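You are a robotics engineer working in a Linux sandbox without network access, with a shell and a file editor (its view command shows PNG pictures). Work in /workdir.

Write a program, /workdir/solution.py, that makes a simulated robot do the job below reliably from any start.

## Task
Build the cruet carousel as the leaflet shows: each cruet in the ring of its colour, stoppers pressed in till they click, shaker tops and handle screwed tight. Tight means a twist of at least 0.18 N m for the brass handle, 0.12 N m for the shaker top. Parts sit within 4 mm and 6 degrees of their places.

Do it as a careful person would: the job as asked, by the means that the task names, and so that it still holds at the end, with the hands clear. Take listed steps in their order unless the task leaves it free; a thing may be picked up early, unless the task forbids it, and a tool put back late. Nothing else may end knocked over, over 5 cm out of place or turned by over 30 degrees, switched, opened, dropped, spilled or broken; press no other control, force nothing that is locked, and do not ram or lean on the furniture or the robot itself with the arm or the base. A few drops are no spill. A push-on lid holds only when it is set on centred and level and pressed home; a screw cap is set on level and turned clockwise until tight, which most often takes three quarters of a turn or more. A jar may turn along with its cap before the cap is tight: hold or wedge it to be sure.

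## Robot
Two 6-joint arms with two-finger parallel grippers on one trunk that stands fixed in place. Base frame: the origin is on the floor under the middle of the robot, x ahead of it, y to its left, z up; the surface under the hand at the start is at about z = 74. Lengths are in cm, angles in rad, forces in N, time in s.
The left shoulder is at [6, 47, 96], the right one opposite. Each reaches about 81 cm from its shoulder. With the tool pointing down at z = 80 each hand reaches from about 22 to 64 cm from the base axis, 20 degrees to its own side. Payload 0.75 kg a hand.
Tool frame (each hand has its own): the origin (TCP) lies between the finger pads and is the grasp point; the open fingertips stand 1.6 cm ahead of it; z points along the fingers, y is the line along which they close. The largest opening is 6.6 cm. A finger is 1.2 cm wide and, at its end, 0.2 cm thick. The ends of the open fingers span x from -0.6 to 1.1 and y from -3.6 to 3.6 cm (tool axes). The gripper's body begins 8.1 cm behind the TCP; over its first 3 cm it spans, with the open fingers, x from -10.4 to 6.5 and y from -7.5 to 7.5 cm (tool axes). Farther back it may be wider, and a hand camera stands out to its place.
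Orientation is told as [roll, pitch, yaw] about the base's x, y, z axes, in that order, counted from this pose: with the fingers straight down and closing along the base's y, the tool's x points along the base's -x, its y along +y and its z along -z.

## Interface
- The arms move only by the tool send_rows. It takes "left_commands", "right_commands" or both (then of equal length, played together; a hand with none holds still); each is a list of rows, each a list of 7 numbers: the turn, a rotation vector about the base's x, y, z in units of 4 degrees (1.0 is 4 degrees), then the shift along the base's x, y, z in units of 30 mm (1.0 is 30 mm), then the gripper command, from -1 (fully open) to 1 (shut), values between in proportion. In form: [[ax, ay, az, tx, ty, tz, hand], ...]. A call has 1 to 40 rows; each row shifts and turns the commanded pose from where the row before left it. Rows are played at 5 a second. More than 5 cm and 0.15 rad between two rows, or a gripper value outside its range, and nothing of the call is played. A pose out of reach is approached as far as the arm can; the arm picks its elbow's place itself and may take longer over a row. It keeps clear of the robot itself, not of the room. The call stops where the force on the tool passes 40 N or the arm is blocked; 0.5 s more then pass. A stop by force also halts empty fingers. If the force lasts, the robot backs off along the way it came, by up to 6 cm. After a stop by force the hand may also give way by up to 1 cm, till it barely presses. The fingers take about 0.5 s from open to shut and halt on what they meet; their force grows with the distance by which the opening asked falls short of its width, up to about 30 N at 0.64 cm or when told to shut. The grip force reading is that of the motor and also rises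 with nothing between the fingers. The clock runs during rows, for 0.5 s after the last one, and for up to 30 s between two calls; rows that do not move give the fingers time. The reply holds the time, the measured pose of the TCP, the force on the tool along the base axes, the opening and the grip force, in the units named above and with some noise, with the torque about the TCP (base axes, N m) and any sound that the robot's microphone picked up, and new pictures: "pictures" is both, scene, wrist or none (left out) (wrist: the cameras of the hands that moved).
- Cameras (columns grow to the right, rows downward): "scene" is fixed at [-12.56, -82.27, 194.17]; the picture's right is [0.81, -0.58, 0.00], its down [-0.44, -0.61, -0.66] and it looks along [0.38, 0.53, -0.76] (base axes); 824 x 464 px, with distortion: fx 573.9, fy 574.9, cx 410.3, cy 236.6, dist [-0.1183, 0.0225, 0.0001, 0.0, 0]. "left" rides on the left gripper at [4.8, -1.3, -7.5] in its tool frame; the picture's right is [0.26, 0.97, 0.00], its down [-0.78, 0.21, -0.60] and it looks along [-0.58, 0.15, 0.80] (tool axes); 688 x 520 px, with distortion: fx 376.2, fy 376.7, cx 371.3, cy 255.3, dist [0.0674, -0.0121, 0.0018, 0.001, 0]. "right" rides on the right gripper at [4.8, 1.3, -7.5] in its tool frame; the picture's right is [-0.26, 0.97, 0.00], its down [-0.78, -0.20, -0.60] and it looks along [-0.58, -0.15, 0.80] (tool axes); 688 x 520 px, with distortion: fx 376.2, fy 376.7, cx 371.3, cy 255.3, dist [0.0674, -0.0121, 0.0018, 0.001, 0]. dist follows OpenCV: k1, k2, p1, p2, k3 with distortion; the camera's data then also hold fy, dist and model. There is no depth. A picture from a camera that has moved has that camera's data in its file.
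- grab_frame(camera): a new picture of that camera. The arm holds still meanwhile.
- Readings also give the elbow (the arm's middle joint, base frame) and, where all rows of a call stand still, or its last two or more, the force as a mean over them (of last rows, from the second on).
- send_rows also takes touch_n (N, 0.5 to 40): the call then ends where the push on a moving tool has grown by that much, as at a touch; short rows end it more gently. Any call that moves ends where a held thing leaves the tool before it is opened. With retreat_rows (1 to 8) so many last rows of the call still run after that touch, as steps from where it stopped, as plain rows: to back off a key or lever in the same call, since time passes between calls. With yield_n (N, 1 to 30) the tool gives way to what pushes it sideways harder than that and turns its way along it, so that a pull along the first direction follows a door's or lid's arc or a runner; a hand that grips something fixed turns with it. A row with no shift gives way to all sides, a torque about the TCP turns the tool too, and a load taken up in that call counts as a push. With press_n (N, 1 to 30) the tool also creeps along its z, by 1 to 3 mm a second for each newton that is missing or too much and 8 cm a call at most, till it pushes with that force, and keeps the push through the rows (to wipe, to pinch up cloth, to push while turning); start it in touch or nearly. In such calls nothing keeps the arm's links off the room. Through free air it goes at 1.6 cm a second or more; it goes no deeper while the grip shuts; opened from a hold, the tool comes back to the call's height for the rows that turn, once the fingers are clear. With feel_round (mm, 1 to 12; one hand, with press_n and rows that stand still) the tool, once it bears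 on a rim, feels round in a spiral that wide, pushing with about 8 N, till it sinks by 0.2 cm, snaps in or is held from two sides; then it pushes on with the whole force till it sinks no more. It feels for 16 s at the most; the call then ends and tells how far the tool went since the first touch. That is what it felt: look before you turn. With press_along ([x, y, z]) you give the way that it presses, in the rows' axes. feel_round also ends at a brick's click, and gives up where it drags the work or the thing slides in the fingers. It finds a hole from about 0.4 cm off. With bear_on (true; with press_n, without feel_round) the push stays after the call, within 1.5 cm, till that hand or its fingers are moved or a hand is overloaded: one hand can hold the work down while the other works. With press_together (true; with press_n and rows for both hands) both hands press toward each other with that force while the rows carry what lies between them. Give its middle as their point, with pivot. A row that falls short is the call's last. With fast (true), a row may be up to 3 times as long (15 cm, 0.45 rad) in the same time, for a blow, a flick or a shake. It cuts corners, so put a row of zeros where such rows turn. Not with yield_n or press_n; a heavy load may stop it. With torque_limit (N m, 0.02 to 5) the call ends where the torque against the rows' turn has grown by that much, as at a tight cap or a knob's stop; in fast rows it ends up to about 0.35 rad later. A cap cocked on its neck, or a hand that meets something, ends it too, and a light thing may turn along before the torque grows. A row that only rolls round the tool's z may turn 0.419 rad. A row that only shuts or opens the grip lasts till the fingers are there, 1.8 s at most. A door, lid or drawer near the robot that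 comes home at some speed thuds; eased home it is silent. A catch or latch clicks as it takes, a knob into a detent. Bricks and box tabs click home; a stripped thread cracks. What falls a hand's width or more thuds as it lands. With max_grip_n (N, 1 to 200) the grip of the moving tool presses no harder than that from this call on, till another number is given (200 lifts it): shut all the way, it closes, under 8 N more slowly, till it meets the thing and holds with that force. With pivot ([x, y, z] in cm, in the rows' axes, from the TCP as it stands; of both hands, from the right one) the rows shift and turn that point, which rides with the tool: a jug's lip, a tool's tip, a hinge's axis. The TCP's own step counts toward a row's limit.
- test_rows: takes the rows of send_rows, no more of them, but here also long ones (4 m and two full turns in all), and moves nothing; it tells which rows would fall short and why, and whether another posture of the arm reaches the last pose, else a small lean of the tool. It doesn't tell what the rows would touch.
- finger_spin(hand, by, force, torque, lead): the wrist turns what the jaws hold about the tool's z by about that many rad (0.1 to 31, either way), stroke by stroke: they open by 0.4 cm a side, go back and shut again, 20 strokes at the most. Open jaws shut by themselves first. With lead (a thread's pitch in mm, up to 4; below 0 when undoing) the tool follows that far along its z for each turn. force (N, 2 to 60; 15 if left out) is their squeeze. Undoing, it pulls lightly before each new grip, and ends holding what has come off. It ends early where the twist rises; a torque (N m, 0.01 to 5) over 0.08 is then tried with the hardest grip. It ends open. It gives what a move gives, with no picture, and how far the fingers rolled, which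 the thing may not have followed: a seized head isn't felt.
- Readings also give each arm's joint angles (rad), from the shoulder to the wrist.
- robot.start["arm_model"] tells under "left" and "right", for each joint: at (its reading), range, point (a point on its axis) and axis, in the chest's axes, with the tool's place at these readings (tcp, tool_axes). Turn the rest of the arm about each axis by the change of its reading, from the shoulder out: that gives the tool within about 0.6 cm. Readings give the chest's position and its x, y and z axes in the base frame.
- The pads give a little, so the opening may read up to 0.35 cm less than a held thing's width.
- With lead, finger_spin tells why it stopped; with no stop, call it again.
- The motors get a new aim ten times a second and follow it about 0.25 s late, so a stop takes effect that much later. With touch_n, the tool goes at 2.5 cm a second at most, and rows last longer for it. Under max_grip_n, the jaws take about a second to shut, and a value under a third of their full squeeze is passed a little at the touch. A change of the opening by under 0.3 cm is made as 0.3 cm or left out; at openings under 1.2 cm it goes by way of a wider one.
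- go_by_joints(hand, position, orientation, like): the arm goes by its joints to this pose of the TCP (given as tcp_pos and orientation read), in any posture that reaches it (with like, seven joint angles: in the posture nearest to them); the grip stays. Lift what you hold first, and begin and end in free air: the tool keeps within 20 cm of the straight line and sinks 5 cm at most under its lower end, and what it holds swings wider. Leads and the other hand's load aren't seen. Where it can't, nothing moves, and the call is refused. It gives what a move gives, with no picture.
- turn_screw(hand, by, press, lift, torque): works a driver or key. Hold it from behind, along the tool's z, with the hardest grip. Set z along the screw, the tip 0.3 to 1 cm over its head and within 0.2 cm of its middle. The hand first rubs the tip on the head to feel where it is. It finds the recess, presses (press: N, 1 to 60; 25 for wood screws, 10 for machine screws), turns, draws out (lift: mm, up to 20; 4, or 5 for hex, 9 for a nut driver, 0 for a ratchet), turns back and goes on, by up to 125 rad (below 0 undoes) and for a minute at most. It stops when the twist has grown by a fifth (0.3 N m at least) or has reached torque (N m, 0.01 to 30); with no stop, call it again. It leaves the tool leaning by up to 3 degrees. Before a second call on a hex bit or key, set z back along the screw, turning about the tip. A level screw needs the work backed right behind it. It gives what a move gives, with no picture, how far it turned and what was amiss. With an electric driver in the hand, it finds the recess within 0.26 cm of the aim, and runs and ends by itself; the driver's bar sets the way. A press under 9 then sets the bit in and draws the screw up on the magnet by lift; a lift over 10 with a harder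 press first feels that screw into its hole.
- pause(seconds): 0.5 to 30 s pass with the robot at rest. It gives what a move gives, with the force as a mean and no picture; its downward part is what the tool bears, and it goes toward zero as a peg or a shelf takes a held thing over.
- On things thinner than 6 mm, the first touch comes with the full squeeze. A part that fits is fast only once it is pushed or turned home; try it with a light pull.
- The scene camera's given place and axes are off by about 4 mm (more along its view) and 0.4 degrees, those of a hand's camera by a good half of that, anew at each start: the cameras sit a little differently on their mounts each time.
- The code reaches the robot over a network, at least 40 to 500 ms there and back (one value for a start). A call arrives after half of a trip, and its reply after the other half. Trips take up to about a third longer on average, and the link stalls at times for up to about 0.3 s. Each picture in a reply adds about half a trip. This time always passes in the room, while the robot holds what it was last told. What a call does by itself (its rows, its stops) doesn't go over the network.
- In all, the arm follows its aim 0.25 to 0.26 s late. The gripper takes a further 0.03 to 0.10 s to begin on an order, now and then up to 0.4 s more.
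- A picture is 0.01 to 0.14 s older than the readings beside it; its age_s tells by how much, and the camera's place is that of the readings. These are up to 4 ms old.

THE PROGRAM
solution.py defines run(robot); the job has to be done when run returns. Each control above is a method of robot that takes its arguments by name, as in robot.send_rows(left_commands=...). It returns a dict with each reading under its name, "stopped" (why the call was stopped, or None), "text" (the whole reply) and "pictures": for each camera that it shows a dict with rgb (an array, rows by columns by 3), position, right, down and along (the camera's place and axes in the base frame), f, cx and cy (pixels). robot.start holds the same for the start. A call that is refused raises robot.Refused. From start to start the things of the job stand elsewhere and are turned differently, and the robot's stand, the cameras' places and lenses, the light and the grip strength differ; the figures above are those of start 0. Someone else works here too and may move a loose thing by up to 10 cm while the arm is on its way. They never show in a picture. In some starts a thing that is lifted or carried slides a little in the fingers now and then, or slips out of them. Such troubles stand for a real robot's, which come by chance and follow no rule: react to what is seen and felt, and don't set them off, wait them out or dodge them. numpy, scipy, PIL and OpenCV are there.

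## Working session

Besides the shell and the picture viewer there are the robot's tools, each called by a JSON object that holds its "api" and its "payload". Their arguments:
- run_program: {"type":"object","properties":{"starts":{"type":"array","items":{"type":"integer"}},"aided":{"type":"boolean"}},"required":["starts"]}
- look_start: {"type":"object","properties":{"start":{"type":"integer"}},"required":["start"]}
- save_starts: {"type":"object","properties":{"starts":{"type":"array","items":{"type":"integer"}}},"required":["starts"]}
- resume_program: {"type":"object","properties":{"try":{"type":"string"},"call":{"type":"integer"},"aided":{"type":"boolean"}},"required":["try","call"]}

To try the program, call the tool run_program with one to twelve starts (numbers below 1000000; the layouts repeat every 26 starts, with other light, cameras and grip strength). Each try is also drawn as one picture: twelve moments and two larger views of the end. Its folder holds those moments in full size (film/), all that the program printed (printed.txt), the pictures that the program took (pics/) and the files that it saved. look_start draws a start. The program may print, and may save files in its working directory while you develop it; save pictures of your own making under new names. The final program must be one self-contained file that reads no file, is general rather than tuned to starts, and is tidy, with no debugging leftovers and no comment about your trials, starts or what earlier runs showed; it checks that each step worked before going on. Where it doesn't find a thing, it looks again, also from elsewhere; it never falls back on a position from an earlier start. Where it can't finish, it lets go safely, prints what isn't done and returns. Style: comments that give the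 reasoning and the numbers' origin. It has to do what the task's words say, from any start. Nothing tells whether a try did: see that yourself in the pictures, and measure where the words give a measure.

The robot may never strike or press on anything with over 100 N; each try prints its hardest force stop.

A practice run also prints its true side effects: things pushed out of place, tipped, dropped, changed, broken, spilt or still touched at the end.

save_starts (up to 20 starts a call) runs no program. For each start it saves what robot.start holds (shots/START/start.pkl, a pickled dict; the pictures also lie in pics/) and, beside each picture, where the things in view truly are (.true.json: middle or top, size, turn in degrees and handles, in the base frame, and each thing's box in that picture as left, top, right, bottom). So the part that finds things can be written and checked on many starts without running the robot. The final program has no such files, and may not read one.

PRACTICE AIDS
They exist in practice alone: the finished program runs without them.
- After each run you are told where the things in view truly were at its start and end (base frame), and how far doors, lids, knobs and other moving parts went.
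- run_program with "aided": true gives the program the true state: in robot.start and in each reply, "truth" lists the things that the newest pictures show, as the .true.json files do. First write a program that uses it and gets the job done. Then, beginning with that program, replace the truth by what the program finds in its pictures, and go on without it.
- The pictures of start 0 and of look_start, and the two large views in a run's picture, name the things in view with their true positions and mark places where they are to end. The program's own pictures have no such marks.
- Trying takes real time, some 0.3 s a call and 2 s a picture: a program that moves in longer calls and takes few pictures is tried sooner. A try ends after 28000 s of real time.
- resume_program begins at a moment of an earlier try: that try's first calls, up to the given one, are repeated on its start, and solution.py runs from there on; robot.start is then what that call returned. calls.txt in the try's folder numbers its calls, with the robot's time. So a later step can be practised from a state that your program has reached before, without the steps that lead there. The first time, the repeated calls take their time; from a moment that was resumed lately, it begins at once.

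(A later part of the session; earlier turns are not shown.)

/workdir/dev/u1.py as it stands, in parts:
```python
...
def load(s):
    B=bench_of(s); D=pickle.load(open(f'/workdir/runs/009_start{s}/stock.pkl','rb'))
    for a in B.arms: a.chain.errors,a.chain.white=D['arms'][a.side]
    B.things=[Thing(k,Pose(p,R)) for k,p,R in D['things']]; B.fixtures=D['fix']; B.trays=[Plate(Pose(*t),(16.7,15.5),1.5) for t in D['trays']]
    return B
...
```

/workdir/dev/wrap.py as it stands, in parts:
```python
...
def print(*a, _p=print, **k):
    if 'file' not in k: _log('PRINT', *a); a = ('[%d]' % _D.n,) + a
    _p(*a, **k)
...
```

```bash
cd /workdir; ls runs/029_start30 | head -30; cat dev/tops.py; cd dev; PYTHONPATH=.:$PYTHONPATH python tops.py 028_ | cut -c1-260 | head -120
```

```text
calls.pkl
calls.txt
film
film.png
fits.pkl
log.txt
pics
printed.txt
solution.py
st
views.pkl
# per turning call on a top: hand angle, shaker's true turn, net angle, fingertip height over the seat plane, twist
from v import *
import re
for name in sys.argv[1:]:
  for d in sorted(glob.glob(f'/workdir/runs/{name}*')):
    R=Run(os.path.basename(d))
    if not R.fits: continue
    C=R.calls(); L=open(d+'/log.txt').read().splitlines(); R.use(R.fits[-1]); kind=None
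    def pose(n,side):
        r=C[n][3]; q=np.array(r[side+'_joint angles'])[Chain.JOINTS]
        return R.C[side].correction(q)@Pose(r[side+'_tcp_pos'],Rotation.from_euler('xyz',r[side+'_orientation']).as_matrix()@TOOL_DOWN)
    def shaker(n,p):
        T=[t for t in C[n][3].get('truth') or [] if 'shaker' in t['name']]
        return min(T,key=lambda t:np.hypot(*(np.array(t['centre'][:2])-p[:2]))) if T else dict(name='?',yaw=0)
    nets={}
    for l in L:
        m=re.search(r'>screw (\w+)\[(.*?)\]',l)
        if m: kind=m.group(1)
        if kind!='top': continue
        n=int(l.split()[0]) if l.split() and l.split()[0].isdigit() else 0
        if '.shut' in l: last=first=n; out=[]
        m=re.search(r'\.bear (\w) .* f (\d+) w (\S+) tw (\S+)',l)
        if m:
            side={'L':'left','R':'right'}[m.group(1)]; a,b=pose(last,side),pose(n,side); f=m.group(2)
            dh=(math.degrees(math.atan2(a.R[1,1],a.R[0,1])-math.atan2(b.R[1,1],b.R[0,1]))+20)%360-20
            s0,s1=shaker(last,a.p),shaker(n,a.p); ds=(s0['yaw']-s1['yaw']+60)%360-60; k=s1['name'][:4]
            nets[k]=nets.get(k,0)+dh-ds; last=n
            out.append('%.0f/%.0f z%.1f t%d'%(nets[k],ds,10*(b.apply(UP*TIP_Z)[2]-83.26),100*float(m.group(4))))
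        if '.turn' in l and out:
            print(d[14:],n,k,'f'+f,'z%.1f |'%(10*(pose(first,side).apply(UP*TIP_Z)[2]-83.26)),', '.join(out),'DONE' if 'loose False' in l else '')
            if 'loose False' in l: kind=None
028_start13 719 pepp f6 z12.8 | 292/6 z8.9 t2 
028_start13 731 pepp f6 z7.0 | 472/4 z5.4 t5 
028_start13 755 pepp f16 z7.9 | 475/2 z6.1 t0, 498/1 z5.7 t1, 521/1 z5.4 t6, 534/11 z5.1 t15, 533/12 z5.1 t15, 534/11 z5.0 t21, 536/10 z4.9 t22, 536/12 z4.8 t20, 539/10 z4.6 t12, 539/12 z4.3 t18, 539/12 z4.1 t14, 540/11 z3.9 t11, 541/11 z3.5 t18 DONE
028_start13 820 salt f6 z12.8 | 288/10 z9.9 t1 
028_start13 832 salt f6 z7.8 | 469/3 z5.0 t3 
028_start13 846 salt f16 z6.6 | 472/2 z4.9 t0, 496/0 z4.4 t0, 520/0 z3.8 t2, 535/9 z1.1 t12 
028_start13 871 salt f15 z7.0 | 535/4 z5.6 t10, 545/13 z5.3 t19, 546/12 z4.9 t16, 546/12 z4.8 t15, 546/12 z4.3 t6, 546/12 z4.0 t14, 546/12 z3.9 t12, 546/12 z3.8 t13, 546/12 z3.5 t17, 546/12 z3.4 t17, 546/12 z3.4 t18, 546/12 z3.4 t19, 547/12 z2.8 t16, 547/12 z2
028_start13 893 salt f14 z6.5 | 548/3 z5.7 t10, 548/11 z5.8 t12, 549/11 z5.6 t16, 548/13 z5.1 t10, 549/12 z4.2 t8, 550/11 z3.9 t13, 550/12 z3.5 t8, 550/12 z3.1 t10, 551/11 z2.9 t3, 551/12 z2.5 t10, 551/12 z2.5 t8, 551/12 z2.1 t13 
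028_start13 913 salt f13 z6.3 | 551/3 z5.3 t10, 555/8 z4.7 t12, 558/9 z3.9 t13, 559/12 z3.5 t12, 558/12 z3.0 t13, 559/12 z2.7 t11, 559/12 z2.6 t11, 559/12 z2.5 t10, 559/12 z2.2 t9, 559/12 z2.1 t13 
028_start13 938 salt f16 z6.8 | 559/4 z6.1 t10, 565/18 z4.5 t8, 571/18 z2.1 t17 
028_start13 969 salt f15 z7.4 | 570/4 z5.8 t17, 570/12 z5.8 t12, 571/11 z6.0 t20, 571/12 z5.5 t14, 571/12 z5.5 t17, 571/12 z5.3 t15, 570/13 z5.2 t14, 571/12 z5.0 t12, 570/12 z5.0 t12, 571/12 z4.9 t11, 571/12 z4.6 t14, 572/11 z4.2 t20, 572/12 z4.1 t15, 571/13 z
028_start13 989 salt f14 z7.1 | 571/3 z6.3 t8, 571/11 z6.3 t15, 571/12 z6.0 t16, 573/11 z5.5 t13, 573/12 z5.3 t8, 579/6 z4.3 t8, 581/10 z3.3 t8, 582/11 z2.6 t9, 583/12 z2.3 t9, 583/11 z2.1 t12 
028_start13 1002 salt f13 z5.8 | 585/3 z4.1 t10, 590/6 z2.4 t13, 592/10 z2.3 t19 
028_start13 1023 salt f12 z7.9 | 593/3 z6.5 t10, 593/11 z6.3 t12, 594/12 z6.2 t8, 593/12 z5.9 t12, 594/12 z5.6 t10, 594/12 z5.6 t11, 594/12 z5.6 t9, 593/13 z5.5 t13, 594/11 z5.5 t12, 594/12 z5.3 t12, 594/12 z5.1 t21 DONE
028_start14 807 pepp f6 z13.9 | 292/6 z9.3 t3 
028_start14 819 pepp f6 z10.8 | 477/0 z7.9 t0 
028_start14 845 pepp f13 z8.5 | 481/0 z7.5 t2, 506/-1 z7.0 t5, 524/5 z6.7 t12, 526/11 z6.6 t11, 526/12 z6.4 t9, 528/22 z6.2 t9, 528/24 z6.2 t12, 529/12 z6.8 t7, 528/24 z7.0 t7, 528/24 z7.5 t9, 529/24 z6.1 t12, 529/11 z6.2 t13, 529/12 z6.2 t15, 529/12 z6.2 t7, 
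028_start14 871 pepp f13 z6.4 | 531/3 z4.9 t11, 532/10 z5.0 t16, 540/5 z4.9 t14, 541/11 z4.2 t12, 542/11 z4.0 t17, 541/13 z3.8 t14, 541/12 z3.8 t13, 541/12 z3.6 t17, 541/12 z3.5 t12, 541/12 z3.3 t20, 541/12 z3.3 t19, 541/13 z3.1 t17, 541/11 z3.0 t15, 541/12 z3
028_start14 903 pepp f12 z5.8 | 541/3 z4.3 t7, 542/11 z4.0 t13, 542/12 z4.0 t19, 541/13 z3.8 t15, 542/11 z3.7 t14, 542/12 z3.5 t12, 542/12 z3.1 t15, 543/12 z2.9 t13, 543/12 z2.6 t11, 543/12 z2.6 t12, 543/12 z2.3 t12, 543/12 z2.3 t14, 543/12 z2.3 t8, 544/12 z2.
028_start14 930 pepp f13 z3.6 | 547/4 z2.1 t5, 547/24 z1.8 t15, 547/12 z1.6 t16, 547/12 z1.3 t11 
028_start14 959 pepp f12 z6.4 | 547/4 z5.3 t14, 547/11 z5.3 t10, 548/24 z5.0 t17, 548/12 z4.7 t17, 548/12 z4.5 t17, 548/12 z4.4 t10, 548/24 z3.5 t7, 548/24 z3.3 t18, 548/12 z3.5 t16, 548/12 z3.2 t13, 548/13 z3.2 t12, 548/12 z3.7 t8, 548/12 z3.8 t8, 548/12 z3.8
028_start14 979 pepp f11 z4.5 | 548/4 z3.5 t4, 548/12 z3.2 t13, 548/11 z3.0 t13, 548/12 z2.7 t19, 549/12 z2.6 t16, 548/13 z2.5 t10, 549/11 z2.6 t16, 548/13 z2.3 t12, 548/12 z2.1 t12 
028_start14 1012 pepp f10 z5.0 | 549/3 z3.8 t13, 548/12 z3.5 t14, 549/12 z3.4 t17, 548/13 z3.4 t12, 548/12 z3.3 t11, 548/12 z3.4 t15, 548/12 z3.3 t13, 548/12 z3.0 t12, 548/12 z2.9 t12, 548/12 z2.9 t16, 547/13 z2.7 t11, 547/12 z2.5 t16, 547/13 z2.6 t9, 547/12 z
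028_start14 1024 pepp f10 z3.8 | 549/1 z0.8 t10 
028_start14 1038 pepp f9 z4.7 | 550/3 z3.7 t3, 550/11 z3.6 t6, 558/5 z1.6 t15, 559/11 z1.4 t10 
028_start14 1073 pepp f8 z5.0 | 559/3 z4.2 t8, 560/12 z4.2 t15, 559/13 z4.1 t9, 559/11 z4.0 t11, 559/12 z3.9 t14, 559/13 z3.8 t10, 559/12 z3.6 t7, 559/12 z3.6 t6, 559/12 z3.5 t16, 559/12 z3.9 t10, 559/12 z3.9 t7, 560/12 z4.4 t9, 559/13 z4.4 t7, 560/11 z4.5 t4,
028_start14 1108 pepp f13 z6.8 | 560/3 z5.0 t6, 562/22 z4.0 t10, 563/23 z3.5 t19, 563/12 z3.3 t15, 564/11 z3.1 t18, 563/13 z3.0 t14, 564/11 z2.7 t13, 564/12 z2.6 t15, 565/12 z2.5 t16, 565/12 z2.4 t16, 564/12 z2.3 t17, 565/12 z2.2 t15, 565/12 z1.9 t17 
028_start15 788 pepp f6 z10.1 | 294/4 z6.2 t0 
028_start15 800 pepp f6 z5.2 | 478/0 z2.5 t8 
028_start15 818 pepp f16 z6.2 | 482/0 z4.7 t5, 506/1 z4.1 t3, 526/3 z4.1 t9, 528/22 z3.5 t19, 533/7 z3.3 t19, 533/12 z3.2 t23, 539/6 z3.0 t23, 542/10 z-1.6 t10 
028_start15 835 pepp f15 z6.4 | 543/2 z4.9 t-1, 547/7 z3.8 t14, 547/13 z3.6 t15, 548/11 z3.4 t15, 548/12 z3.1 t14, 548/12 z3.0 t12, 548/12 z2.5 t17 
028_start15 847 pepp f14 z7.1 | 548/3 z5.4 t10, 549/11 z5.4 t20 DONE
028_start15 906 salt f6 z13.5 | 289/9 z10.9 t-1 
028_start15 918 salt f6 z10.5 | 470/4 z8.3 t2 
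028_start15 931 salt f16 z6.1 | 473/0 z4.9 t2, 497/1 z3.9 t1, 521/0 z2.6 t5 
028_start15 949 salt f15 z7.9 | 522/3 z6.2 t3, 540/5 z5.6 t18, 548/4 z5.4 t20, 548/12 z5.2 t27, 548/12 z5.1 t21, 549/12 z5.1 t13, 548/12 z5.1 t20, 549/12 z4.7 t18 DONE
028_start16 739 pepp f4 z12.4 | 289/9 z9.4 t2 
028_start16 751 pepp f4 z6.0 | 473/0 z4.0 t5 
028_start16 785 pepp f13 z8.0 | 479/-1 z6.7 t2, 502/1 z6.4 t-2, 522/3 z6.0 t5, 530/16 z5.6 t13, 530/12 z5.5 t16, 532/10 z5.6 t17, 532/12 z5.6 t18, 533/12 z6.0 t12, 532/13 z7.0 t6, 532/12 z6.8 t8, 532/12 z7.0 t9, 532/12 z7.3 t8, 532/12 z7.2 t9, 532/12 z7.2 t8, 
028_start16 799 pepp f13 z4.5 | 533/4 z3.0 t10, 541/3 z2.7 t18, 553/0 z-1.0 t24 
028_start16 811 pepp f12 z3.7 | 554/3 z2.2 t6, 556/9 z1.1 t18 
028_start16 844 pepp f11 z5.4 | 557/2 z4.4 t14, 557/12 z4.6 t16, 557/12 z4.5 t6, 557/12 z4.3 t12, 558/12 z4.2 t15, 558/12 z3.8 t7, 558/12 z3.8 t6, 558/12 z3.7 t11, 558/12 z3.6 t12, 558/12 z3.5 t12, 558/12 z3.5 t11, 559/11 z3.4 t18, 559/12 z3.5 t14, 558/13 z4.4
028_start16 886 pepp f13 z7.2 | 568/4 z5.7 t12, 568/11 z5.6 t16, 569/12 z5.5 t14, 569/12 z5.2 t12, 569/12 z5.1 t12, 569/12 z4.9 t12, 569/12 z4.9 t13, 569/12 z5.0 t14, 568/13 z4.9 t12, 569/11 z5.0 t16, 569/13 z6.4 t9, 569/24 z6.2 t12, 569/12 z6.3 t10, 569/24 z6
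028_start16 917 pepp f13 z6.1 | 570/4 z4.6 t1, 569/24 z4.3 t16, 570/11 z4.1 t14, 570/12 z4.0 t9, 571/23 z3.6 t12, 571/12 z3.4 t9, 571/24 z3.5 t18, 572/12 z3.4 t15, 572/12 z3.8 t9, 572/12 z4.1 t11, 572/12 z4.2 t8, 572/12 z4.2 t16, 572/12 z4.2 t10, 572/12 z3.8 t
028_start16 931 pepp f12 z4.1 | 582/3 z2.3 t9, 582/12 z2.4 t14, 582/12 z2.2 t15 
028_start16 967 pepp f11 z5.5 | 582/3 z4.3 t8, 582/12 z4.3 t9, 582/12 z4.2 t12, 582/12 z4.0 t15, 582/12 z4.0 t14, 582/12 z3.9 t12, 582/12 z3.6 t11, 582/12 z3.5 t12, 582/12 z3.4 t8, 583/12 z3.3 t7, 582/13 z3.6 t13, 583/11 z3.5 t18, 583/13 z4.3 t7, 582/12 z4.4 t
028_start16 980 pepp f11 z6.0 | 585/2 z5.1 t15, 586/11 z5.0 t19 DONE
028_start16 1041 salt f4 z12.8 | 294/3 z9.7 t0 
028_start16 1053 salt f4 z9.1 | 477/2 z7.4 t6 
028_start16 1066 salt f13 z4.8 | 480/0 z3.8 t2, 503/1 z3.0 t4, 525/2 z1.5 t16 
028_start16 1086 salt f12 z8.5 | 526/3 z7.7 t8, 536/13 z6.8 t14, 537/11 z6.9 t19, 539/10 z6.9 t17, 539/12 z6.7 t13, 539/12 z6.6 t15, 540/11 z6.4 t20, 540/12 z6.3 t18, 540/12 z6.3 t23, 540/12 z6.2 t24 DONE
028_start17 750 pepp f6 z9.2 | 292/5 z4.4 t3 
028_start17 762 pepp f6 z8.1 | 475/1 z5.9 t3 
028_start17 782 pepp f16 z6.8 | 480/-1 z5.6 t3, 504/0 z5.3 t4, 525/2 z5.0 t14, 531/6 z4.8 t17, 532/11 z4.8 t20, 532/12 z4.6 t16, 533/11 z4.4 t18, 539/6 z3.9 t24, 540/11 z3.6 t21, 549/5 z-1.5 t0 
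028_start17 795 pepp f15 z5.7 | 550/2 z3.9 t7, 551/11 z3.4 t14, 559/5 z0.4 t8 
028_start17 807 pepp f14 z7.1 | 559/3 z6.0 t11, 560/11 z5.8 t18 DONE
028_start17 867 salt f6 z11.5 | 297/1 z8.4 t0 
028_start17 879 salt f6 z7.5 | 472/9 z4.9 t5 
028_start17 891 salt f16 z5.2 | 477/-1 z3.1 t2, 500/1 z2.1 t5 
028_start17 910 salt f15 z6.4 | 505/-1 z5.6 t1, 526/2 z4.9 t16, 531/7 z4.5 t20, 536/7 z4.4 t17, 538/9 z4.4 t23, 539/12 z4.6 t17, 539/12 z4.5 t23, 539/12 z4.2 t23, 538/12 z4.1 t20 DONE
028_start21 703 pepp f6 z11.2 | 295/3 z7.7 t3 
028_start21 715 pepp f6 z7.6 | 476/4 z5.8 t2 
028_start21 740 pepp f19 z8.3 | 477/4 z7.2 t0, 500/0 z6.7 t0, 524/1 z6.1 t7, 530/17 z6.0 t12, 531/11 z5.5 t13, 534/10 z5.1 t9, 544/13 z4.0 t16, 544/12 z4.0 t18, 544/12 z3.8 t21, 544/12 z3.5 t13, 545/11 z3.4 t16, 544/13 z3.1 t14, 544/12 z3.0 t19, 545/11 z2.9 t1
028_start21 760 pepp f18 z6.9 | 544/4 z4.9 t9, 545/11 z4.8 t11, 545/12 z4.7 t13, 545/12 z4.8 t17, 545/12 z4.4 t13, 545/12 z4.3 t14, 545/12 z4.1 t14, 546/11 z3.9 t17, 546/12 z3.6 t21, 546/12 z3.4 t24 DONE
028_start21 816 salt f6 z12.0 | 290/7 z8.2 t1 
028_start21 828 salt f6 z7.3 | 470/5 z4.9 t3 
028_start21 839 salt f19 z5.4 | 473/1 z-0.4 t2 
028_start21 857 salt f18 z7.8 | 476/1 z6.4 t1, 500/0 z5.9 t-2, 522/2 z4.9 t9, 534/11 z4.1 t13, 535/12 z3.8 t14, 534/12 z3.7 t13, 535/12 z3.6 t14, 541/6 z-0.4 t13 
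028_start21 876 salt f16 z7.4 | 541/3 z6.6 t8, 542/23 z6.2 t17, 542/12 z5.5 t10, 543/23 z5.2 t12, 543/12 z5.1 t15, 543/12 z4.7 t15, 544/11 z4.5 t15, 545/12 z4.3 t15, 556/1 z0.1 t12 
028_start21 898 salt f15 z8.6 | 555/4 z7.6 t10, 555/24 z7.2 t18, 555/12 z6.9 t14, 555/12 z6.6 t19, 556/12 z6.5 t15, 556/12 z6.5 t9, 556/12 z6.7 t12, 556/12 z6.5 t17, 555/12 z6.5 t18, 556/12 z6.2 t15, 556/12 z6.3 t18, 556/12 z6.0 t20 DONE
028_start22 709 pepp f6 z12.1 | 293/5 z8.6 t-1 
028_start22 721 pepp f6 z7.0 | 474/4 z4.8 t1 
028_start22 753 pepp f16 z7.6 | 476/3 z6.2 t1, 498/1 z5.8 t2, 521/1 z5.7 t5, 529/16 z5.4 t6, 530/23 z5.1 t16, 532/10 z4.9 t10, 533/23 z4.5 t21, 534/11 z4.5 t17, 534/12 z4.3 t16, 534/12 z4.3 t16, 534/12 z4.0 t17, 535/11 z3.8 t20, 538/9 z3.7 t17, 538/12 z3.7 t14
028_start22 775 pepp f15 z7.1 | 538/4 z5.6 t6, 541/9 z5.2 t12, 541/12 z4.8 t10, 541/12 z4.7 t11, 541/12 z4.7 t8, 542/11 z4.4 t11, 542/12 z4.2 t10, 542/12 z4.2 t17, 542/12 z3.9 t13, 542/12 z3.9 t20, 542/12 z3.8 t18 DONE
028_start22 840 salt f6 z9.4 | 289/9 z6.3 t0 
028_start22 852 salt f6 z10.2 | 472/2 z8.3 t4 
028_start22 872 salt f16 z6.7 | 474/2 z5.6 t4, 498/0 z5.2 t-2, 521/1 z4.8 t6, 531/14 z4.7 t16, 531/12 z4.4 t16, 533/10 z4.2 t12, 537/7 z4.1 t18, 538/12 z3.9 t18, 537/12 z3.7 t18, 539/11 z2.2 t13 
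028_start22 888 salt f15 z6.7 | 539/4 z5.3 t12, 539/11 z5.1 t10, 540/12 z4.9 t16, 541/11 z5.0 t13, 541/11 z4.7 t15, 548/6 z2.3 t9 
028_start22 908 salt f14 z6.5 | 548/4 z5.5 t6, 548/11 z5.5 t15, 548/12 z5.2 t11, 548/12 z4.9 t17, 549/12 z4.9 t15, 548/12 z4.6 t9, 548/12 z4.6 t16, 549/12 z4.5 t11, 549/11 z4.2 t18, 558/4 z1.5 t7 
028_start22 920 salt f13 z4.9 | 559/3 z3.7 t0, 568/3 z0.8 t4 
028_start22 945 salt f12 z6.9 | 568/3 z6.1 t5, 568/12 z5.9 t12, 568/12 z5.9 t8, 569/11 z5.9 t16, 568/13 z5.6 t17, 568/12 z5.5 t12, 569/12 z5.5 t14, 568/12 z5.5 t19, 569/12 z5.4 t16, 569/12 z5.4 t13, 568/13 z5.2 t13, 569/11 z5.2 t24 DONE
028_start23 799 pepp f4 z11.2 | 291/6 z8.7 t2 
028_start23 811 pepp f4 z9.5 | 471/4 z8.1 t10 
028_start23 822 pepp f19 z5.7 | 477/-3 z1.4 t0 
028_start23 838 pepp f18 z7.6 | 479/1 z6.0 t0, 504/-1 z5.5 t3, 526/2 z5.1 t8, 538/11 z4.1 t22, 540/11 z3.5 t15, 545/7 z0.8 t14 
028_start23 853 pepp f16 z7.3 | 546/2 z5.0 t9, 549/9 z4.6 t22, 555/6 z4.9 t19, 554/13 z4.8 t19, 555/11 z4.6 t22 DONE
028_start23 900 salt f4 z14.4 | 295/3 z11.8 t2 
028_start23 912 salt f4 z9.4 | 476/3 z6.7 t5 
028_start23 923 salt f19 z5.9 | 480/-1 z2.9 t3 
028_start23 935 salt f18 z6.8 | 485/-1 z3.9 t3, 511/-2 z0.7 t3 
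028_start23 952 salt f16 z6.7 | 516/-2 z5.7 t5, 533/6 z5.0 t12, 540/5 z4.9 t20, 544/9 z4.7 t23, 544/12 z4.5 t23, 545/11 z3.3 t14, 547/10 z1.1 t17 
028_start23 964 salt f15 z6.9 | 549/1 z4.5 t10, 555/6 z2.3 t18 
028_start23 976 salt f14 z5.0 | 555/3 z3.2 t10, 563/4 z-0.6 t22 
028_start23 992 salt f13 z5.4 | 563/3 z4.6 t14, 563/12 z4.4 t17, 563/12 z4.2 t19, 563/12 z3.7 t13, 564/12 z3.6 t11, 563/12 z3.5 t20 DONE
028_start25 752 pepp f4 z10.2 | 293/5 z7.4 t3 
028_start25 764 pepp f4 z7.5 | 475/2 z5.9 t4 
028_start25 783 pepp f16 z5.0 | 478/0 z3.9 t4, 504/-1 z3.4 t3, 523/4 z3.1 t17, 528/7 z2.7 t16, 533/7 z2.6 t23, 537/8 z2.7 t24, 539/10 z2.6 t20, 539/12 z2.6 t20, 539/12 z2.4 t20 DONE
028_start25 842 salt f4 z12.8 | 290/7 z10.4 t-4 
028_start25 854 salt f4 z8.2 | 472/4 z6.6 t4 
028_start25 869 salt f16 z7.5 | 474/2 z6.1 t4, 497/1 z5.9 t-3, 521/0 z5.3 t7, 537/7 z3.3 t5, 543/18 z1.8 t11 
028_start25 891 salt f15 z5.7 | 543/4 z4.5 t13, 544/11 z4.1 t19, 548/8 z4.0 t16, 549/11 z4.0 t20, 548/13 z3.9 t17, 548/12 z3.7 t20, 548/12 z3.6 t12, 548/12 z3.4 t16, 547/13 z3.4 t16, 547/12 z3.4 t9, 547/12 z3.0 t15, 547/12 z2.8 t17 
028_start25 903 salt f14 z5.8 | 549/3 z3.5 t-1, 551/9 z3.1 t18 
028_start25 918 salt f13 z4.8 | 551/3 z3.8 t13, 562/1 z0.9 t7 
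028_start25 942 salt f12 z7.4 | 563/4 z6.4 t6, 563/12 z6.4 t8, 563/11 z6.2 t11, 563/12 z6.2 t15, 564/12 z5.9 t11, 563/13 z6.1 t8, 564/11 z6.1 t19, 563/13 z5.7 t14, 563/12 z5.8 t14, 564/11 z5.5 t14, 564/12 z5.6 t12, 564/12 z5.5 t16, 564/12 z5.4 t17, 564/12 z5.4
```

```bash
cd /workdir; cat src/a_kin.py; grep -n "BODY_POINTS\|def hand_hulls\|def finger_points" -A14 src/b_view.py | head -90
```

```text
import collections
import itertools
import math

import cv2
import numpy as np
from scipy import sparse
from scipy.optimize import linear_sum_assignment
from scipy.spatial import ConvexHull, cKDTree
from scipy.spatial.transform import Rotation

X_AXIS, Y_AXIS, UP = np.eye(3)
TOOL_DOWN = np.diag([-1.0, 1.0, -1.0])  # tool axes at roll = pitch = yaw = 0


def turn(vector):
    """Rotation matrix of a rotation vector."""
    return cv2.Rodrigues(np.asarray(vector, float))[0]


def turn_of(matrix):
    """Rotation vector of a rotation matrix."""
    return Rotation.from_matrix(matrix).as_rotvec()


def skew(v):
    """Cross-product matrices of an array of vectors."""
    m = np.zeros(v.shape[:-1] + (3, 3))
    m[..., 0, 1], m[..., 0, 2], m[..., 1, 2] = -v[..., 2], v[..., 1], -v[..., 0]
    return m - np.swapaxes(m, -1, -2)


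def unit(v):
    return v / np.maximum(np.linalg.norm(v, axis=-1, keepdims=True), 1e-9)


def wrap(angle):
    return (angle + math.pi) % (2 * math.pi) - math.pi


def heading(angle):
    return np.array([math.cos(angle), math.sin(angle), 0.0])


def attitude(yaw, lean=0.0):
    """Tool axes with the fingers leaning from the vertical towards the heading yaw.

    The line along which the fingers close stays level, so an upright part is gripped square.
    """
    return turn(UP * yaw) @ turn([0.0, -lean, 0.0]) @ TOOL_DOWN


class Pose:
    """A place p (cm) and axes R (columns)."""

    def __init__(self, p, R=None):
        self.p = np.array(p, float)
        self.R = np.eye(3) if R is None else np.array(R, float)

    def __matmul__(self, other):
        return Pose(self.p + self.R @ other.p, self.R @ other.R)

    def inverse(self):
        return Pose(-self.R.T @ self.p, self.R.T)

    def apply(self, points):
        return np.asarray(points) @ self.R.T + self.p

    def local(self, points):
        return (np.asarray(points) - self.p) @ self.R

    def shifted(self, by):
        return Pose(self.p + by, self.R)

    def moved(self, twist):
        """Shifted by twist[:3] and turned about its own origin by twist[3:] (base axes)."""
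        return Pose(self.p + twist[:3], turn(twist[3:]) @ self.R)

    def twist_to(self, other):
        return np.r_[other.p - self.p, turn_of(other.R @ self.R.T)]

    def tilt(self):
        return math.acos(min(1.0, self.R[2, 2]))


class Chain:
    """One arm's geometry, and the errors of its readings once they are calibrated.

    The errors are a constant offset in each joint, a small shift and turn of the hand camera on
    its mount, and a small shift and tilt of the arm's base.
    """

    JOINTS = [0, 1, 3, 4, 5, 6]  # the third of the seven readings is a fixed dummy
    # Their spread before calibration (cm, rad), from the robot's description: "2 to 6 degrees" at the
    # wrist, "some millimetres" in place, and 0.2 cm and 0.2 degrees for the camera, more along its view.
    SPREAD = np.r_[[0.015] * 3, [0.05] * 3, 0.17, 0.17, 0.33, [0.003] * 3, [0.5] * 3, [0.006] * 2]

    def __init__(self, start, side):
        model = start["arm_model"][side]
        chest = Pose(start["chest position"])
        self.axes = unit(np.array(model["axis"], float)[self.JOINTS])
        self.points = chest.apply(np.array(model["point"], float)[self.JOINTS])
        self.tool = Pose(chest.apply(model["tcp"]), Rotation.from_matrix(np.array(model["tool_axes"]).T).as_matrix())
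        self.limits = np.array(model["range"])[self.JOINTS]
        # Refer everything to the posture with all joints at zero: the arm straight up.
        self.tool, self.axes, self.points = self.frames(-np.array(model["at"])[self.JOINTS])
        self.shoulder = self.points[1]
        self.errors = np.zeros(len(self.SPREAD))
        self.white = np.full(3, 255.0)  # what its camera reads for a white surface

    def frames(self, q):
        """The tool's pose and each joint's axis and point at the joint angles q."""
        at = Pose(np.zeros(3))
        axes, points = [], []
        for axis, point, angle in zip(self.axes, self.points, q):
            axes.append(at.R @ axis)
            points.append(at.apply(point))
            R = turn(axis * angle)
            at = at @ Pose(point - R @ point, R)
        return at @ self.tool, np.array(axes), np.array(points)

    def jacobian(self, q, point=None):
        tool, axes, points = self.frames(q)
        return np.r_[np.cross(axes, (tool.p if point is None else point) - points).T, axes.T]

    def solve(self, pose):
        """Joint angles (elbow up, wrist bent down) for a tool pose; None if out of reach."""
        upper, fore = self.points[2] - self.shoulder, self.points[4] - self.points[2]
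        a, b = np.linalg.norm(upper), np.linalg.norm(fore)
        w = pose.p - pose.R[:, 2] * np.linalg.norm(self.tool.p - self.points[4]) - self.shoulder
        d = np.linalg.norm(w)
        if not 12.0 < d < a + b:
            return None
        crank = math.atan2(upper[0], upper[2])
        bend = math.acos((d * d - a * a - b * b) / (2 * a * b))
        swing = math.atan2(w[1], w[0])
        lift = math.atan2(math.hypot(w[0], w[1]), w[2]) - math.atan2(b * math.sin(bend), a + b * math.cos(bend))
        M = (turn(UP * swing) @ turn([0.0, lift + bend, 0.0])).T @ pose.R
        q = np.array([swing, lift - crank, bend + crank, math.atan2(M[1, 2], M[0, 2]),
                      math.acos(np.clip(M[2, 2], -1, 1)), math.atan2(M[2, 1], -M[2, 0])])
        q *= np.round(self.axes.sum(axis=1))  # the left arm counts some joints the other way
        for _ in range(2):  # the model's axes are not exactly square: polish
            q = q + np.linalg.lstsq(self.jacobian(q), self.frames(q)[0].twist_to(pose), rcond=1e-4)[0]
        return q

    def base(self):
        """The rigid motion that takes the arm from where it should stand to where it does."""
        R = turn([*self.errors[15:17], 0.0])
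        return Pose(self.errors[12:15] + self.shoulder - R @ self.shoulder, R)

    def true_pose(self, q):
        return self.base() @ self.frames(q + self.errors[:6])[0]

    def correction(self, q):
        """The rigid motion that takes the hand from where it is read to where it is."""
        return self.true_pose(q) @ self.frames(q)[0].inverse()
35:def hand_hulls(opening):
36-    return finger_hulls(opening) + [block.planes for block in BODY]
37-
38-
39:def finger_points(opening):
40-    one = np.concatenate([block.points for block in FINGER]) + [0.0, opening / 2, 0.0]
41-    return np.r_[one, one * [1.0, -1.0, 1.0]]
42-
43-
44:BODY_POINTS = np.concatenate([block.points for block in BODY])
45-
46-
47-def hull_blocks(planes, points, eye, margin):
48-    """Whether the sight lines from points to eye pass through the hull, grown by margin."""
49-    a = points @ planes[:, :3].T + planes[:, 3] - margin
50-    b = eye @ planes[:, :3].T + planes[:, 3] - margin
51-    with np.errstate(divide="ignore", invalid="ignore"):
52-        t = a / (a - b)
53-    enter = np.where(a > 0, np.where(b > 0, 2.0, t), 0.0).max(axis=1)
54-    leave = np.where((a <= 0) & (b > 0), t, 1.0).min(axis=1)
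55-    return enter < leave
56-
57-
58-class View:
```

View /workdir/runs/029_start30/film.png

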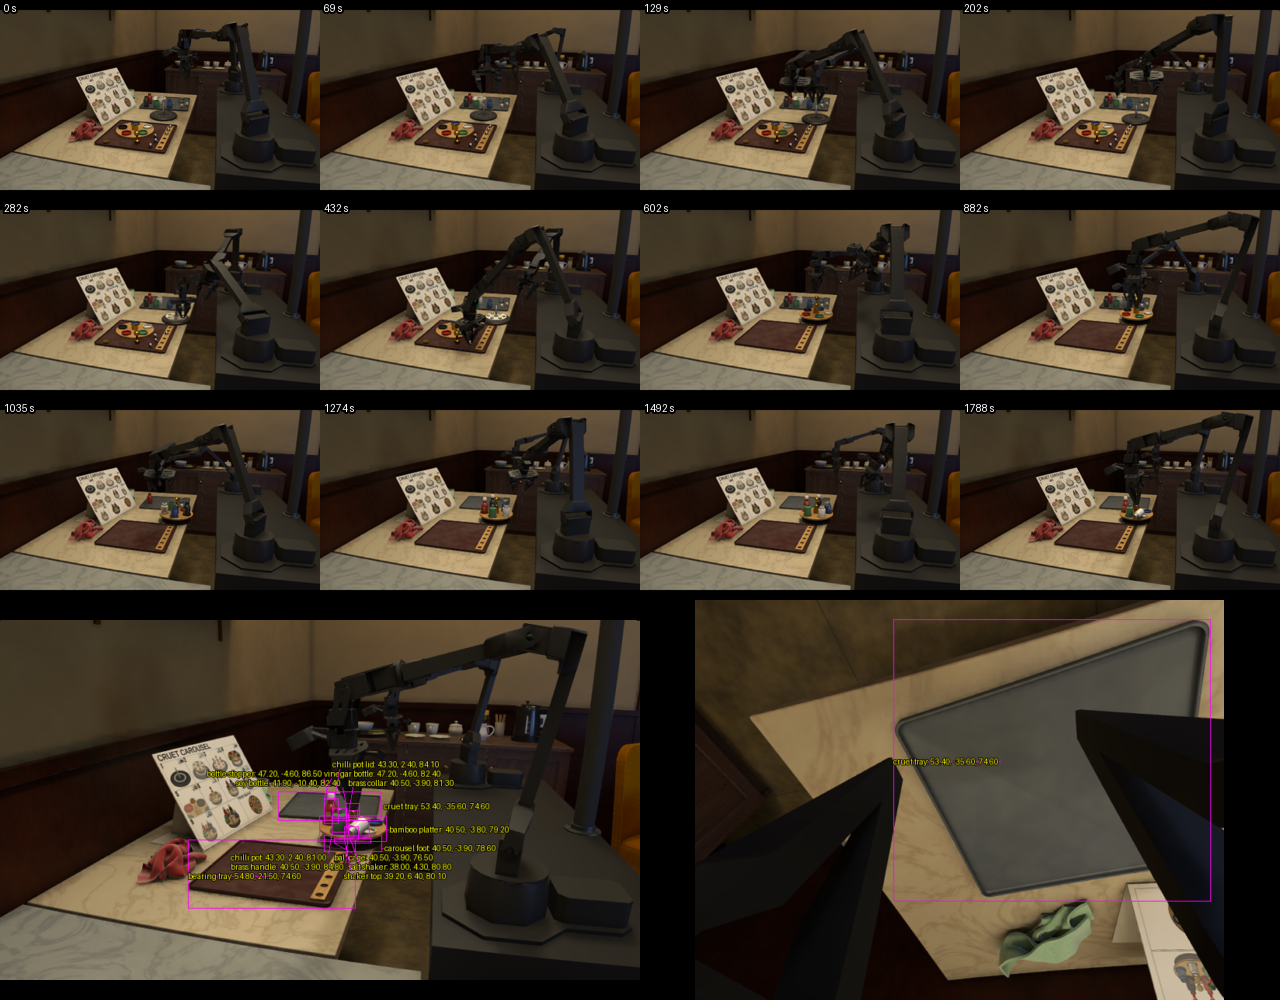

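```bash
cd /workdir; sed -n 1,36p src/b_view.py; ls runs/029_start30/film; python -c "
import pickle,numpy as np
s=pickle.load(open('shots/0/start.pkl','rb'))
for k,v in s['arm_model']['left'].items(): print(k,np.round(np.array(v,float),2).tolist())
"; cat dev/mock.py
```

```text
class Block:
    """A convex piece of the hand, lofted through rectangles (x0, x1, y0, y1, z)."""

    def __init__(self, spacing, *slices):
        corners = [(x, y, z) for x0, x1, y0, y1, z in slices for x in (x0, x1) for y in (y0, y1)]
        self.planes = np.unique(ConvexHull(corners).equations.round(5), axis=0)
        points = []
        for a, b in zip(np.array(slices), np.array(slices[1:])):
            for x0, x1, y0, y1, z in np.linspace(a, b, int(abs(b[4] - a[4]) / spacing) + 2):
                xs, ys = (np.linspace(u, v, int((v - u) / spacing) + 2) for u, v in ((x0, x1), (y0, y1)))
                points += [(x, y, z) for x in xs for y in ys if x in (x0, x1) or y in (y0, y1) or z == slices[0][4]]
        self.points = np.array(points)


# The hand in tool axes (cm). A finger's y counts outward from its pad: a blade that widens from
# the tip, then its thick root. Finger sizes are read off the hand camera's pictures; those of the
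# palm, the camera's stalk and the housing opposite to it are from the robot's description.
PAD_X, TIP_Z = 0.35, 1.6
FINGER = [Block(0.6, (-0.25, 0.95, 0.0, 0.2, TIP_Z), (-1.7, 2.7, 0.2, 2.0, -4.8)),
          Block(1.2, (-1.7, 2.7, 0.3, 2.2, -4.8), (-2.3, 3.2, 0.4, 2.2, -5.5), (-2.3, 3.2, 0.4, 2.2, -6.4),
                (-1.8, 1.8, 0.4, 2.2, -8.1))]
BODY = [Block(1.6, (-2.8, 2.8, -7.5, 7.5, -8.1), (-3.5, 3.5, -7.5, 7.5, -11.5)),
        Block(2.5, (-3.5, 3.5, -3.5, 3.5, -11.5), (-3.5, 3.5, -3.5, 3.5, -23.0)),
        Block(1.2, (2.5, 6.5, -2.8, 2.8, -6.6), (2.5, 6.5, -2.8, 2.8, -10.5)),
        Block(1.8, (-10.4, -2.8, -2.8, 2.8, -10.0), (-10.4, -2.8, -2.8, 2.8, -16.0))]


def finger_hulls(opening):
    return [np.c_[block.planes[:, :3] * [1.0, sign, 1.0], block.planes[:, 3] - block.planes[:, 1] * opening / 2]
            for sign in (1.0, -1.0) for block in FINGER]


def hand_hulls(opening):
    return finger_hulls(opening) + [block.planes for block in BODY]
00_0s.png
01_69s.png
02_129s.png
03_202s.png
04_282s.png
05_432s.png
06_602s.png
07_882s.png
08_1035s.png
09_1274s.png
10_1492s.png
11_1788s.png
at [0.91, 0.31, 0.0, 1.41, 0.0, 1.43, 0.91]
range [[-3.05, 3.05], [-1.82, 1.22], [0.0, 0.0], [0.03, 3.11], [-3.05, 3.05], [-1.83, 2.2], [-3.05, 3.05]]
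point [[6.0, 47.0, -4.81], [6.0, 47.0, 0.0], [6.0, 47.0, 0.0], [15.1, 35.29, 26.75], [27.23, 19.69, 23.69], [33.29, 11.88, 22.16], [33.17, 12.02, 11.68]]
axis [[0.0, 0.0, -1.0], [0.79, 0.61, 0.0], [0.0, 0.0, 0.0], [0.79, 0.61, 0.0], [-0.61, 0.78, 0.15], [0.79, 0.61, -0.0], [0.01, -0.01, 1.0]]
slides [0.0, 0.0, 0.0, 0.0, 0.0, 0.0, 0.0]
tcp [33.08, 12.14, 2.18]
tool_axes [[-1.0, 0.0, 0.01], [0.0, 1.0, 0.01], [-0.01, 0.01, -1.0]]
# the whole job on a kinematic stand-in without pictures: finds crashes and planning dead ends
from v import *
import lib,traceback
class Mock:
    class Refused(Exception): pass
    def __init__(s,J):
        s.J=J; s.r=J.bench.link.reply; s.cmd={a.side:a.read_pose() for a in J.bench.arms}; s.width=2; s.calls=0; s.pics=0; s.rows=0; s.tw=0
    def send_rows(s,**k):
        s.calls+=1; text=''
        for a in s.J.bench.arms:
            rows=k.get(a.side+'_commands')
            if not rows: continue
            assert 1<=len(rows)<=40; s.rows+=len(rows)
            for w in np.array(rows):
                assert np.linalg.norm(w[3:6]*3)<5 and np.linalg.norm(np.radians(w[:3]*4))<.15 and abs(w[6])<=1,w
                s.cmd[a.side]=s.cmd[a.side].moved(np.r_[w[3:6]*3,np.radians(w[:3]*4)])
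            P=a.chain.frames(a.aim)[0] if a.aim is not None and getattr(a,'bearing_at',None) is None else a.bearing_at or s.cmd[a.side]
            q=a.chain.solve(P); s.r[a.side+'_tcp_pos']=list(P.p); s.r[a.side+'_orientation']=list(Rotation.from_matrix(P.R@TOOL_DOWN.T).as_euler('xyz'))
            s.r[a.side+'_joint angles']=list(np.insert(q,2,0)); g=rows[-1][6]
            s.r[a.side+'_grip_width']=s.width if g==1 else (1-g)*3.3
            s.r[a.side+'_ft_torque']=[0,0,s.tw]
        return dict(stopped=None,text=s.text)
    text=''
    def grab_frame(s,camera):
        s.pics+=1
        return dict(stopped=None,text='',pictures={camera:dict(rgb=np.zeros((8,8,3),np.uint8),position=[0,0,100],right=[1,0,0],down=[0,1,0],along=[0,0,1],f=376,cx=4,cy=4)})
lib.fit=lambda loose,*a,**k:{t:.6 for g,_ in loose for t in g}
lib.scan=lambda *a,**k:None; lib.find_spin=lambda *a,**k:None; lib.best_twist=lambda t,tw,*a:(np.zeros(6),.5); lib.showing_through=lambda *a:0
Carousel.count_rings=lambda *a:None; Scout.looks_right=lambda *a:True
def rr(s,v): s.rings=list(np.random.default_rng(1).permutation(CRUETS)); s.rings=[str(x) for x in s.rings]
Carousel.read_rings=rr; Scout.find=lambda s,k:None
co,be,pr=Hands.close_on,Arm.bear,Turner.press
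def close_on(s,arm,kind,goal,force): M.width=GRIPS[kind][0]-.15; return co(s,arm,kind,goal,force)
def bear(s,poses,force,**k):
    s.bearing_at=s.chain.frames(s.must_reach(poses[-1]))[0]
    loose=[(t,x) for t,x in M.J.carousel.seats.items() if x.loose]
    if loose:
        t,x=loose[0]; end={'handle':33,'top':9.4}.get(t.kind,99); M.tw=.06+(.25 if x.turned>end-.5 else 0)+(.2 if x.turned>end else 0)
        M.text='heard: snap' if t.kind=='stopper' and -force[2]>14 else ''
    r=be(s,poses,force,**k); M.text=''; s.bearing_at=None; return r
Hands.close_on,Arm.bear=close_on,bear
def note(cls,name,f):
    o=getattr(cls,name)
    def g(s,*a,**k):
        r=o(s,*a,**k); OUT.append(f(r,*a)); return r
    setattr(cls,name,g)
lean=lambda R: math.acos(np.clip(-R[2,2],-1,1))
note(Hands,'mount',lambda r,t,s,p:'%s%s%.2f%s'%(t.kind[:3],p.arm.side[0].upper(),lean(p.grip.R),'' if p.opening>=open_for(t.kind) else '<%.1f m%.1f>'%((p.opening-GRIPS[t.kind][0])/2,p.merit)))
note(Hands,'set_up',lambda r,t:'(setup %s)'%t.kind)
note(Turner,'spin_stroke',lambda r,a:'(spin %.1f/%.1f)'%(r.angle,a))
note(Turner,'screw_stroke',lambda r,a:'[%.1f]'%-r.angle)
note(Turner,'press',lambda r,a:'press'); note(Turner,'drag',lambda r,a:'drag%s'%a[:2])
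note(Bench,'watch',lambda r,*a:'' if M.J.bench.observer else 'NOWATCH')
def rewall(J):
    b=J.bench; F=b.fixtures; old=(F[:,2]==.5)&(F[:,3]==75.25)
    if old.any():
        b.fixtures=F[~old]
        for t in b.trays: b.add_fixtures(t.border(0.4,0.25)[0],0.35,75.25)
if __name__=='__main__':
  for name in sys.argv[1:]:
    R=Run(name.replace('.','_start')); J=R.job(1); rewall(J); M=J.bench.link.robot=Mock(J); OUT=[]; t0=time.process_time()
    lib.print=lambda *a:OUT.append('\n   !%s'%a)
    for a in J.bench.arms: a.bearing_at=None
    lib.Job=lambda r:J
    try: run(None)
    except Exception: OUT.append(traceback.format_exc())
    lib.Job=Job
    print(name,'cpu %.0f calls %d rows %d pics %d'%(time.process_time()-t0,M.calls,M.rows,M.pics),' '.join(filter(None,OUT)),flush=True)
```

```bash
cd /workdir; python -c "
import cv2,glob,numpy as np
fs=sorted(glob.glob('runs/029_start30/film/*'))
print(fs)
im=[cv2.imread(f) for f in fs]
print([i.shape for i in im])
"; cat src/j_scout.py
```

```text
['runs/029_start30/film/00_0s.png', 'runs/029_start30/film/01_69s.png', 'runs/029_start30/film/02_129s.png', 'runs/029_start30/film/03_202s.png', 'runs/029_start30/film/04_282s.png', 'runs/029_start30/film/05_432s.png', 'runs/029_start30/film/06_602s.png', 'runs/029_start30/film/07_882s.png', 'runs/029_start30/film/08_1035s.png', 'runs/029_start30/film/09_1274s.png', 'runs/029_start30/film/10_1492s.png', 'runs/029_start30/film/11_1788s.png']
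[(400, 640, 3), (400, 640, 3), (400, 640, 3), (400, 640, 3), (400, 640, 3), (400, 640, 3), (400, 640, 3), (400, 640, 3), (400, 640, 3), (400, 640, 3), (400, 640, 3), (400, 640, 3)]


# Where the left camera looks (x, y on the table), from how far, and the hand's yaw and lean; the right
# one does the mirror image. Each place shows from several sides, and the wrist's postures differ
# enough to tell the joints' errors apart.
SURVEY = [(40, 46, 30, 0.0, -0.1), (57, 47, 31, 0.4, 0.15), (53, 33, 31, 0.9, 0.35), (37, 24, 28, 0.5, -0.2),
          (63, 27, 33, -0.2, 0.25), (36, 36, 28, -0.6, -0.25), (46, 28, 29, -1.0, 0.0), (52, 18, 31, -1.5, 0.35),
          (64, 6, 42, -0.5, 0.6), (49, 4, 31, -0.8, 0.25), (36, 6, 31, -1.1, 0.1), (58, 14, 36, 0.0, 0.4)]
AREA = np.array([[18.0, -68.0], [84.0, 66.0]])  # all of the table that the hands can work on
DECKS = {"foot": 1.55, "cage": 1.0, "platter": 1.0}  # the discs, and how thick they are
# Shares of a part's edges that show: chance gives up to a third, and never close to a half.
LIKELY, SURE = 0.35, 0.45


class Scout:
    """Finds the parts, and what else stands on the table."""

    def __init__(self, bench):
        self.bench = bench
        self.lost_at = None  # where a part went missing last
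        self.looks = 0

    def survey(self):
        """Pictures of the whole table. The hands go through their stations in opposite order, so they never meet."""
        arms, views = self.bench.arms, []
        for stations in zip(SURVEY, SURVEY[::-1]):
            rows = {}
            for arm, (x, y, distance, yaw, lean) in zip(arms, stations):
                goal = arm.facing(np.array([x, arm.sign * y, TABLE]), distance, arm.sign * yaw, lean)
                rows[arm] = arm.rows_for(arm.path_through([arm.must_reach(goal)], 4.5))
            stopped = self.bench.link.send(rows)
            if stopped:
                raise Trouble(stopped)
            views += [arm.look() for arm in arms]
        return views

    def take_stock(self):
        """Calibrates the arms and notes what is on the table."""
        bench, chains, views = self.bench, [arm.chain for arm in self.bench.arms], self.survey()
        bench.forget()
        for chain in chains:
            pixels = [view.smooth[::6, ::6].reshape(-1, 3) for view in views if view.chain is chain]
            chain.white = np.percentile(np.concatenate(pixels), 98, axis=0)
        tracks = feature_tracks(views)
        calibrate(views, chains, tracks)
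        # The discs are large enough to be found while heights are still unsure by half a centimetre.
        chart = Chart(views, *AREA, 0.15)
        for kind in DECKS:
            rest = Pose(UP * (TABLE if kind == "foot" else TRAY))
            trials = candidates(chart, kind, rest, self.free(chart, 5.0), 2)
            shares = {t: fit([([t], (0.5, 0.5, 0, 0, 0, 0.05))], views, bench.things, (6, 4, 3))[t] for t in trials}
            if not trials:
                raise Trouble("the %s was not found" % kind)
            bench.things.append(max(trials, key=shares.get))
        calibrate(views, chains, tracks, bench.things, 5)
        self.find_trays(Chart(views, *AREA, 0.2))
        self.find_bystanders(tracks[4])
        for tray in bench.trays:  # now that it is known where they are, their corners get a look from above
            views = views + self.views_around(tray.pose.p, [(-10, 8), (11, 9), (11, -9), (-10, -8)], 31.0)
        chart = self.chart_of_table(views)
        # Those that are hardest to mistake go first, and bar their places to the others.
        for kind in ("chilli", "salt", "pepper", "soy", "vinegar", "handle", "lid", "top", "collar", "stopper", "ball"):
            self.spot(chart, kind, COUNTS[kind])
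        sharp = [thing for thing in bench.things if thing.upright() and thing.kind in (*DECKS, *CRUETS, "collar")]
        calibrate(views, chains, tracks, sharp, 4)
        for thing in bench.things:
            fit([([thing], (0.1, 0.1, 0, 0, 0, 0.02))], views, bench.things, (2,))

    def find_trays(self, chart):
        """The trays lie to the left and the right, the strip that holds the balls in the left one."""
        bench, points = self.bench, chart.points(0.0)
        for sign in (1.0, -1.0):
            score, tray = find_plate(chart, (16.7, 15.5), 1.5, 75.2, sign * points[..., 1] > 12.0)
            if score < 0.3:
                raise Trouble("the trays were not found")
            bench.trays.append(tray)
            floor = np.array([(x, y, 0.0) for x in np.linspace(-14, 14, 8) for y in np.linspace(-13, 13, 8)])
            bench.add_fixtures(tray.pose.apply(floor), 3.0, TRAY)
            bench.add_fixtures(tray.border(0.4, 0.25)[0], 0.35, 75.25)  # the walls are 4 mm thick
        score, strip = find_plate(chart, (1.6, 13.5), 0.0, 75.05, bench.trays[0].outside(points) < 0)
        if score > 0.5:
            bench.add_fixtures(strip.pose.apply(np.outer(np.linspace(-12.3, 12.3, 25), [0, 1, 0])), 1.65, 75.05)

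    def find_bystanders(self, points):
        """Makes obstacles of the leaflet and whatever else carries clusters of features above the table."""
        bench = self.bench
        strange = (points[:, 2] > 76.0) & (points[:, 0] > 30.0) & (points[:, 0] < 95.0)
        for tray in bench.trays:
            strange &= tray.outside(points) > 1.0
        for thing in bench.things:
            strange &= thing.away(points) > thing.radius + 2.0
        points = points[strange]
        points = points[cKDTree(points).query_ball_point(points, 2.5, return_length=True) >= 5]
        points = points[np.argsort(-points[:, 2])]
        points = points[np.unique(np.round(points[:, :2] / 2.0), axis=0, return_index=True)[1]]
        bench.add_fixtures(points, 2.0, points[:, 2] + 1.5)

    def free(self, chart, radius, *left_out):
        """The chart's places at which a part of this radius would not overlap a known one."""
        free = np.ones((len(chart.xs), len(chart.ys)), bool)
        for thing in self.bench.things:
            if thing not in left_out:
                x, y, _ = thing.middle()
                free &= np.hypot(chart.xs[:, None] - x, chart.ys - y) > thing.radius + radius - 0.6
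        return free

    def grounds(self, chart, radius, on_decks):
        """The levels that a part may rest on, the likeliest first, each with its free places."""
        points, free = chart.points(0.0), self.free(chart, radius)
        outside = np.min([tray.outside(points) for tray in self.bench.trays], axis=0)
        grounds = [(TRAY, free & (outside < 0.5 - radius)), (TABLE, free & (outside > radius - 0.5))]
        discs = [thing for thing in self.bench.things if thing.kind in DECKS]
        for disc in discs if on_decks else ():
            grounds.append((disc.pose.p[2] + DECKS[disc.kind], self.free(chart, radius, *discs) & (disc.away(points) < disc.radius)))
        return [(level, places) for level, places in grounds if places.any()]

    def looks_right(self, thing, views):
        """Whether a thing has its kind's colour, and not rather that of a kind with the same shape."""
        if thing.kind not in COLOURS:
            return True
        colours = thing.colours(views, self.bench.things)
        gaps = {kind: colour_gap(colours, kind) for kind in COLOURS if KINDS[kind] is thing.pieces and len(colours)}
        return bool(gaps) and gaps[thing.kind] == min(gaps.values()) < 0.6

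    def spot(self, chart, kind, count, on_decks=False):
        """Adds up to count things of a kind that the chart shows and that are not yet known; returns them."""
        bench, shares = self.bench, {}
        radius = KINDS[kind][0][0].radius
        for rest, (level, free) in itertools.product(rests(kind), self.grounds(chart, radius, on_decks)):
            for thing in candidates(chart, kind, rest.shifted(UP * level), free, count + 3):
                reaches = (4, 2, 2) if thing.upright() else (8, 5, 3, 2, 2)  # a lying one's yaw is known to 8 degrees only
                share = fit([([thing], (0.2, 0.2, 0, 0, 0, 0.2))], chart.views, bench.things, reaches)[thing]
                rivals = [t for t in shares if t.away(thing.middle()) < 1.5 * radius]
                if share > max([LIKELY] + [shares[t] for t in rivals]) and self.looks_right(thing, chart.views):
                    shares = {**{t: s for t, s in shares.items() if t not in rivals}, thing: share}
            if sum(share > SURE for share in shares.values()) >= count:
                break
        found = sorted(shares, key=shares.get, reverse=True)[:count]
        bench.things += found
        return found

    def chart_of_table(self, views):
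        middles = np.array([tray.pose.p[:2] for tray in self.bench.trays])
        return Chart(views, middles.min(axis=0) - 24.0, middles.max(axis=0) + 22.0)

    def views_around(self, point, offsets, distance=28.0):
        """Pictures from above of the places at these offsets from a point.

        The yaw goes on by the golden section from picture to picture, so a second look never repeats the first.
        """
        views = []
        for x, y in offsets:
            place = np.array([point[0] + x, point[1] + y, TRAY])
            views += self.bench.view_of(place, distance, 1.3 * (self.looks * 0.382 % 1 - 0.5))
            self.looks += 1
        return views

    def searches(self, near):
        """Charts from new pictures: of the surroundings of a place, if one is given, then of the whole table."""
        views = []
        if near is not None:
            views += self.views_around(near, [(4, 0), (-4, 6), (-4, -6), (-9, 0)])
            yield Chart(views, near[:2] - 16.0, near[:2] + 16.0)
        left, right = (tray.pose.p for tray in self.bench.trays)
        for middle in (left, (left + right) / 2, right):
            views += self.views_around(middle, [(7, 8), (-13, 8), (-4, 0), (-13, -8), (7, -8)])
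        yield self.chart_of_table(views)

    def miss(self, thing):
        self.bench.things.remove(thing)
        self.lost_at = thing.middle()

    def find(self, kinds):
        """Searches for one more part for each entry of a list of kinds."""
        for chart in self.searches(self.lost_at) if kinds else ():
            kinds = [kind for kind in kinds if not self.spot(chart, kind, 1, on_decks=True)]
            if not kinds:
                break
```

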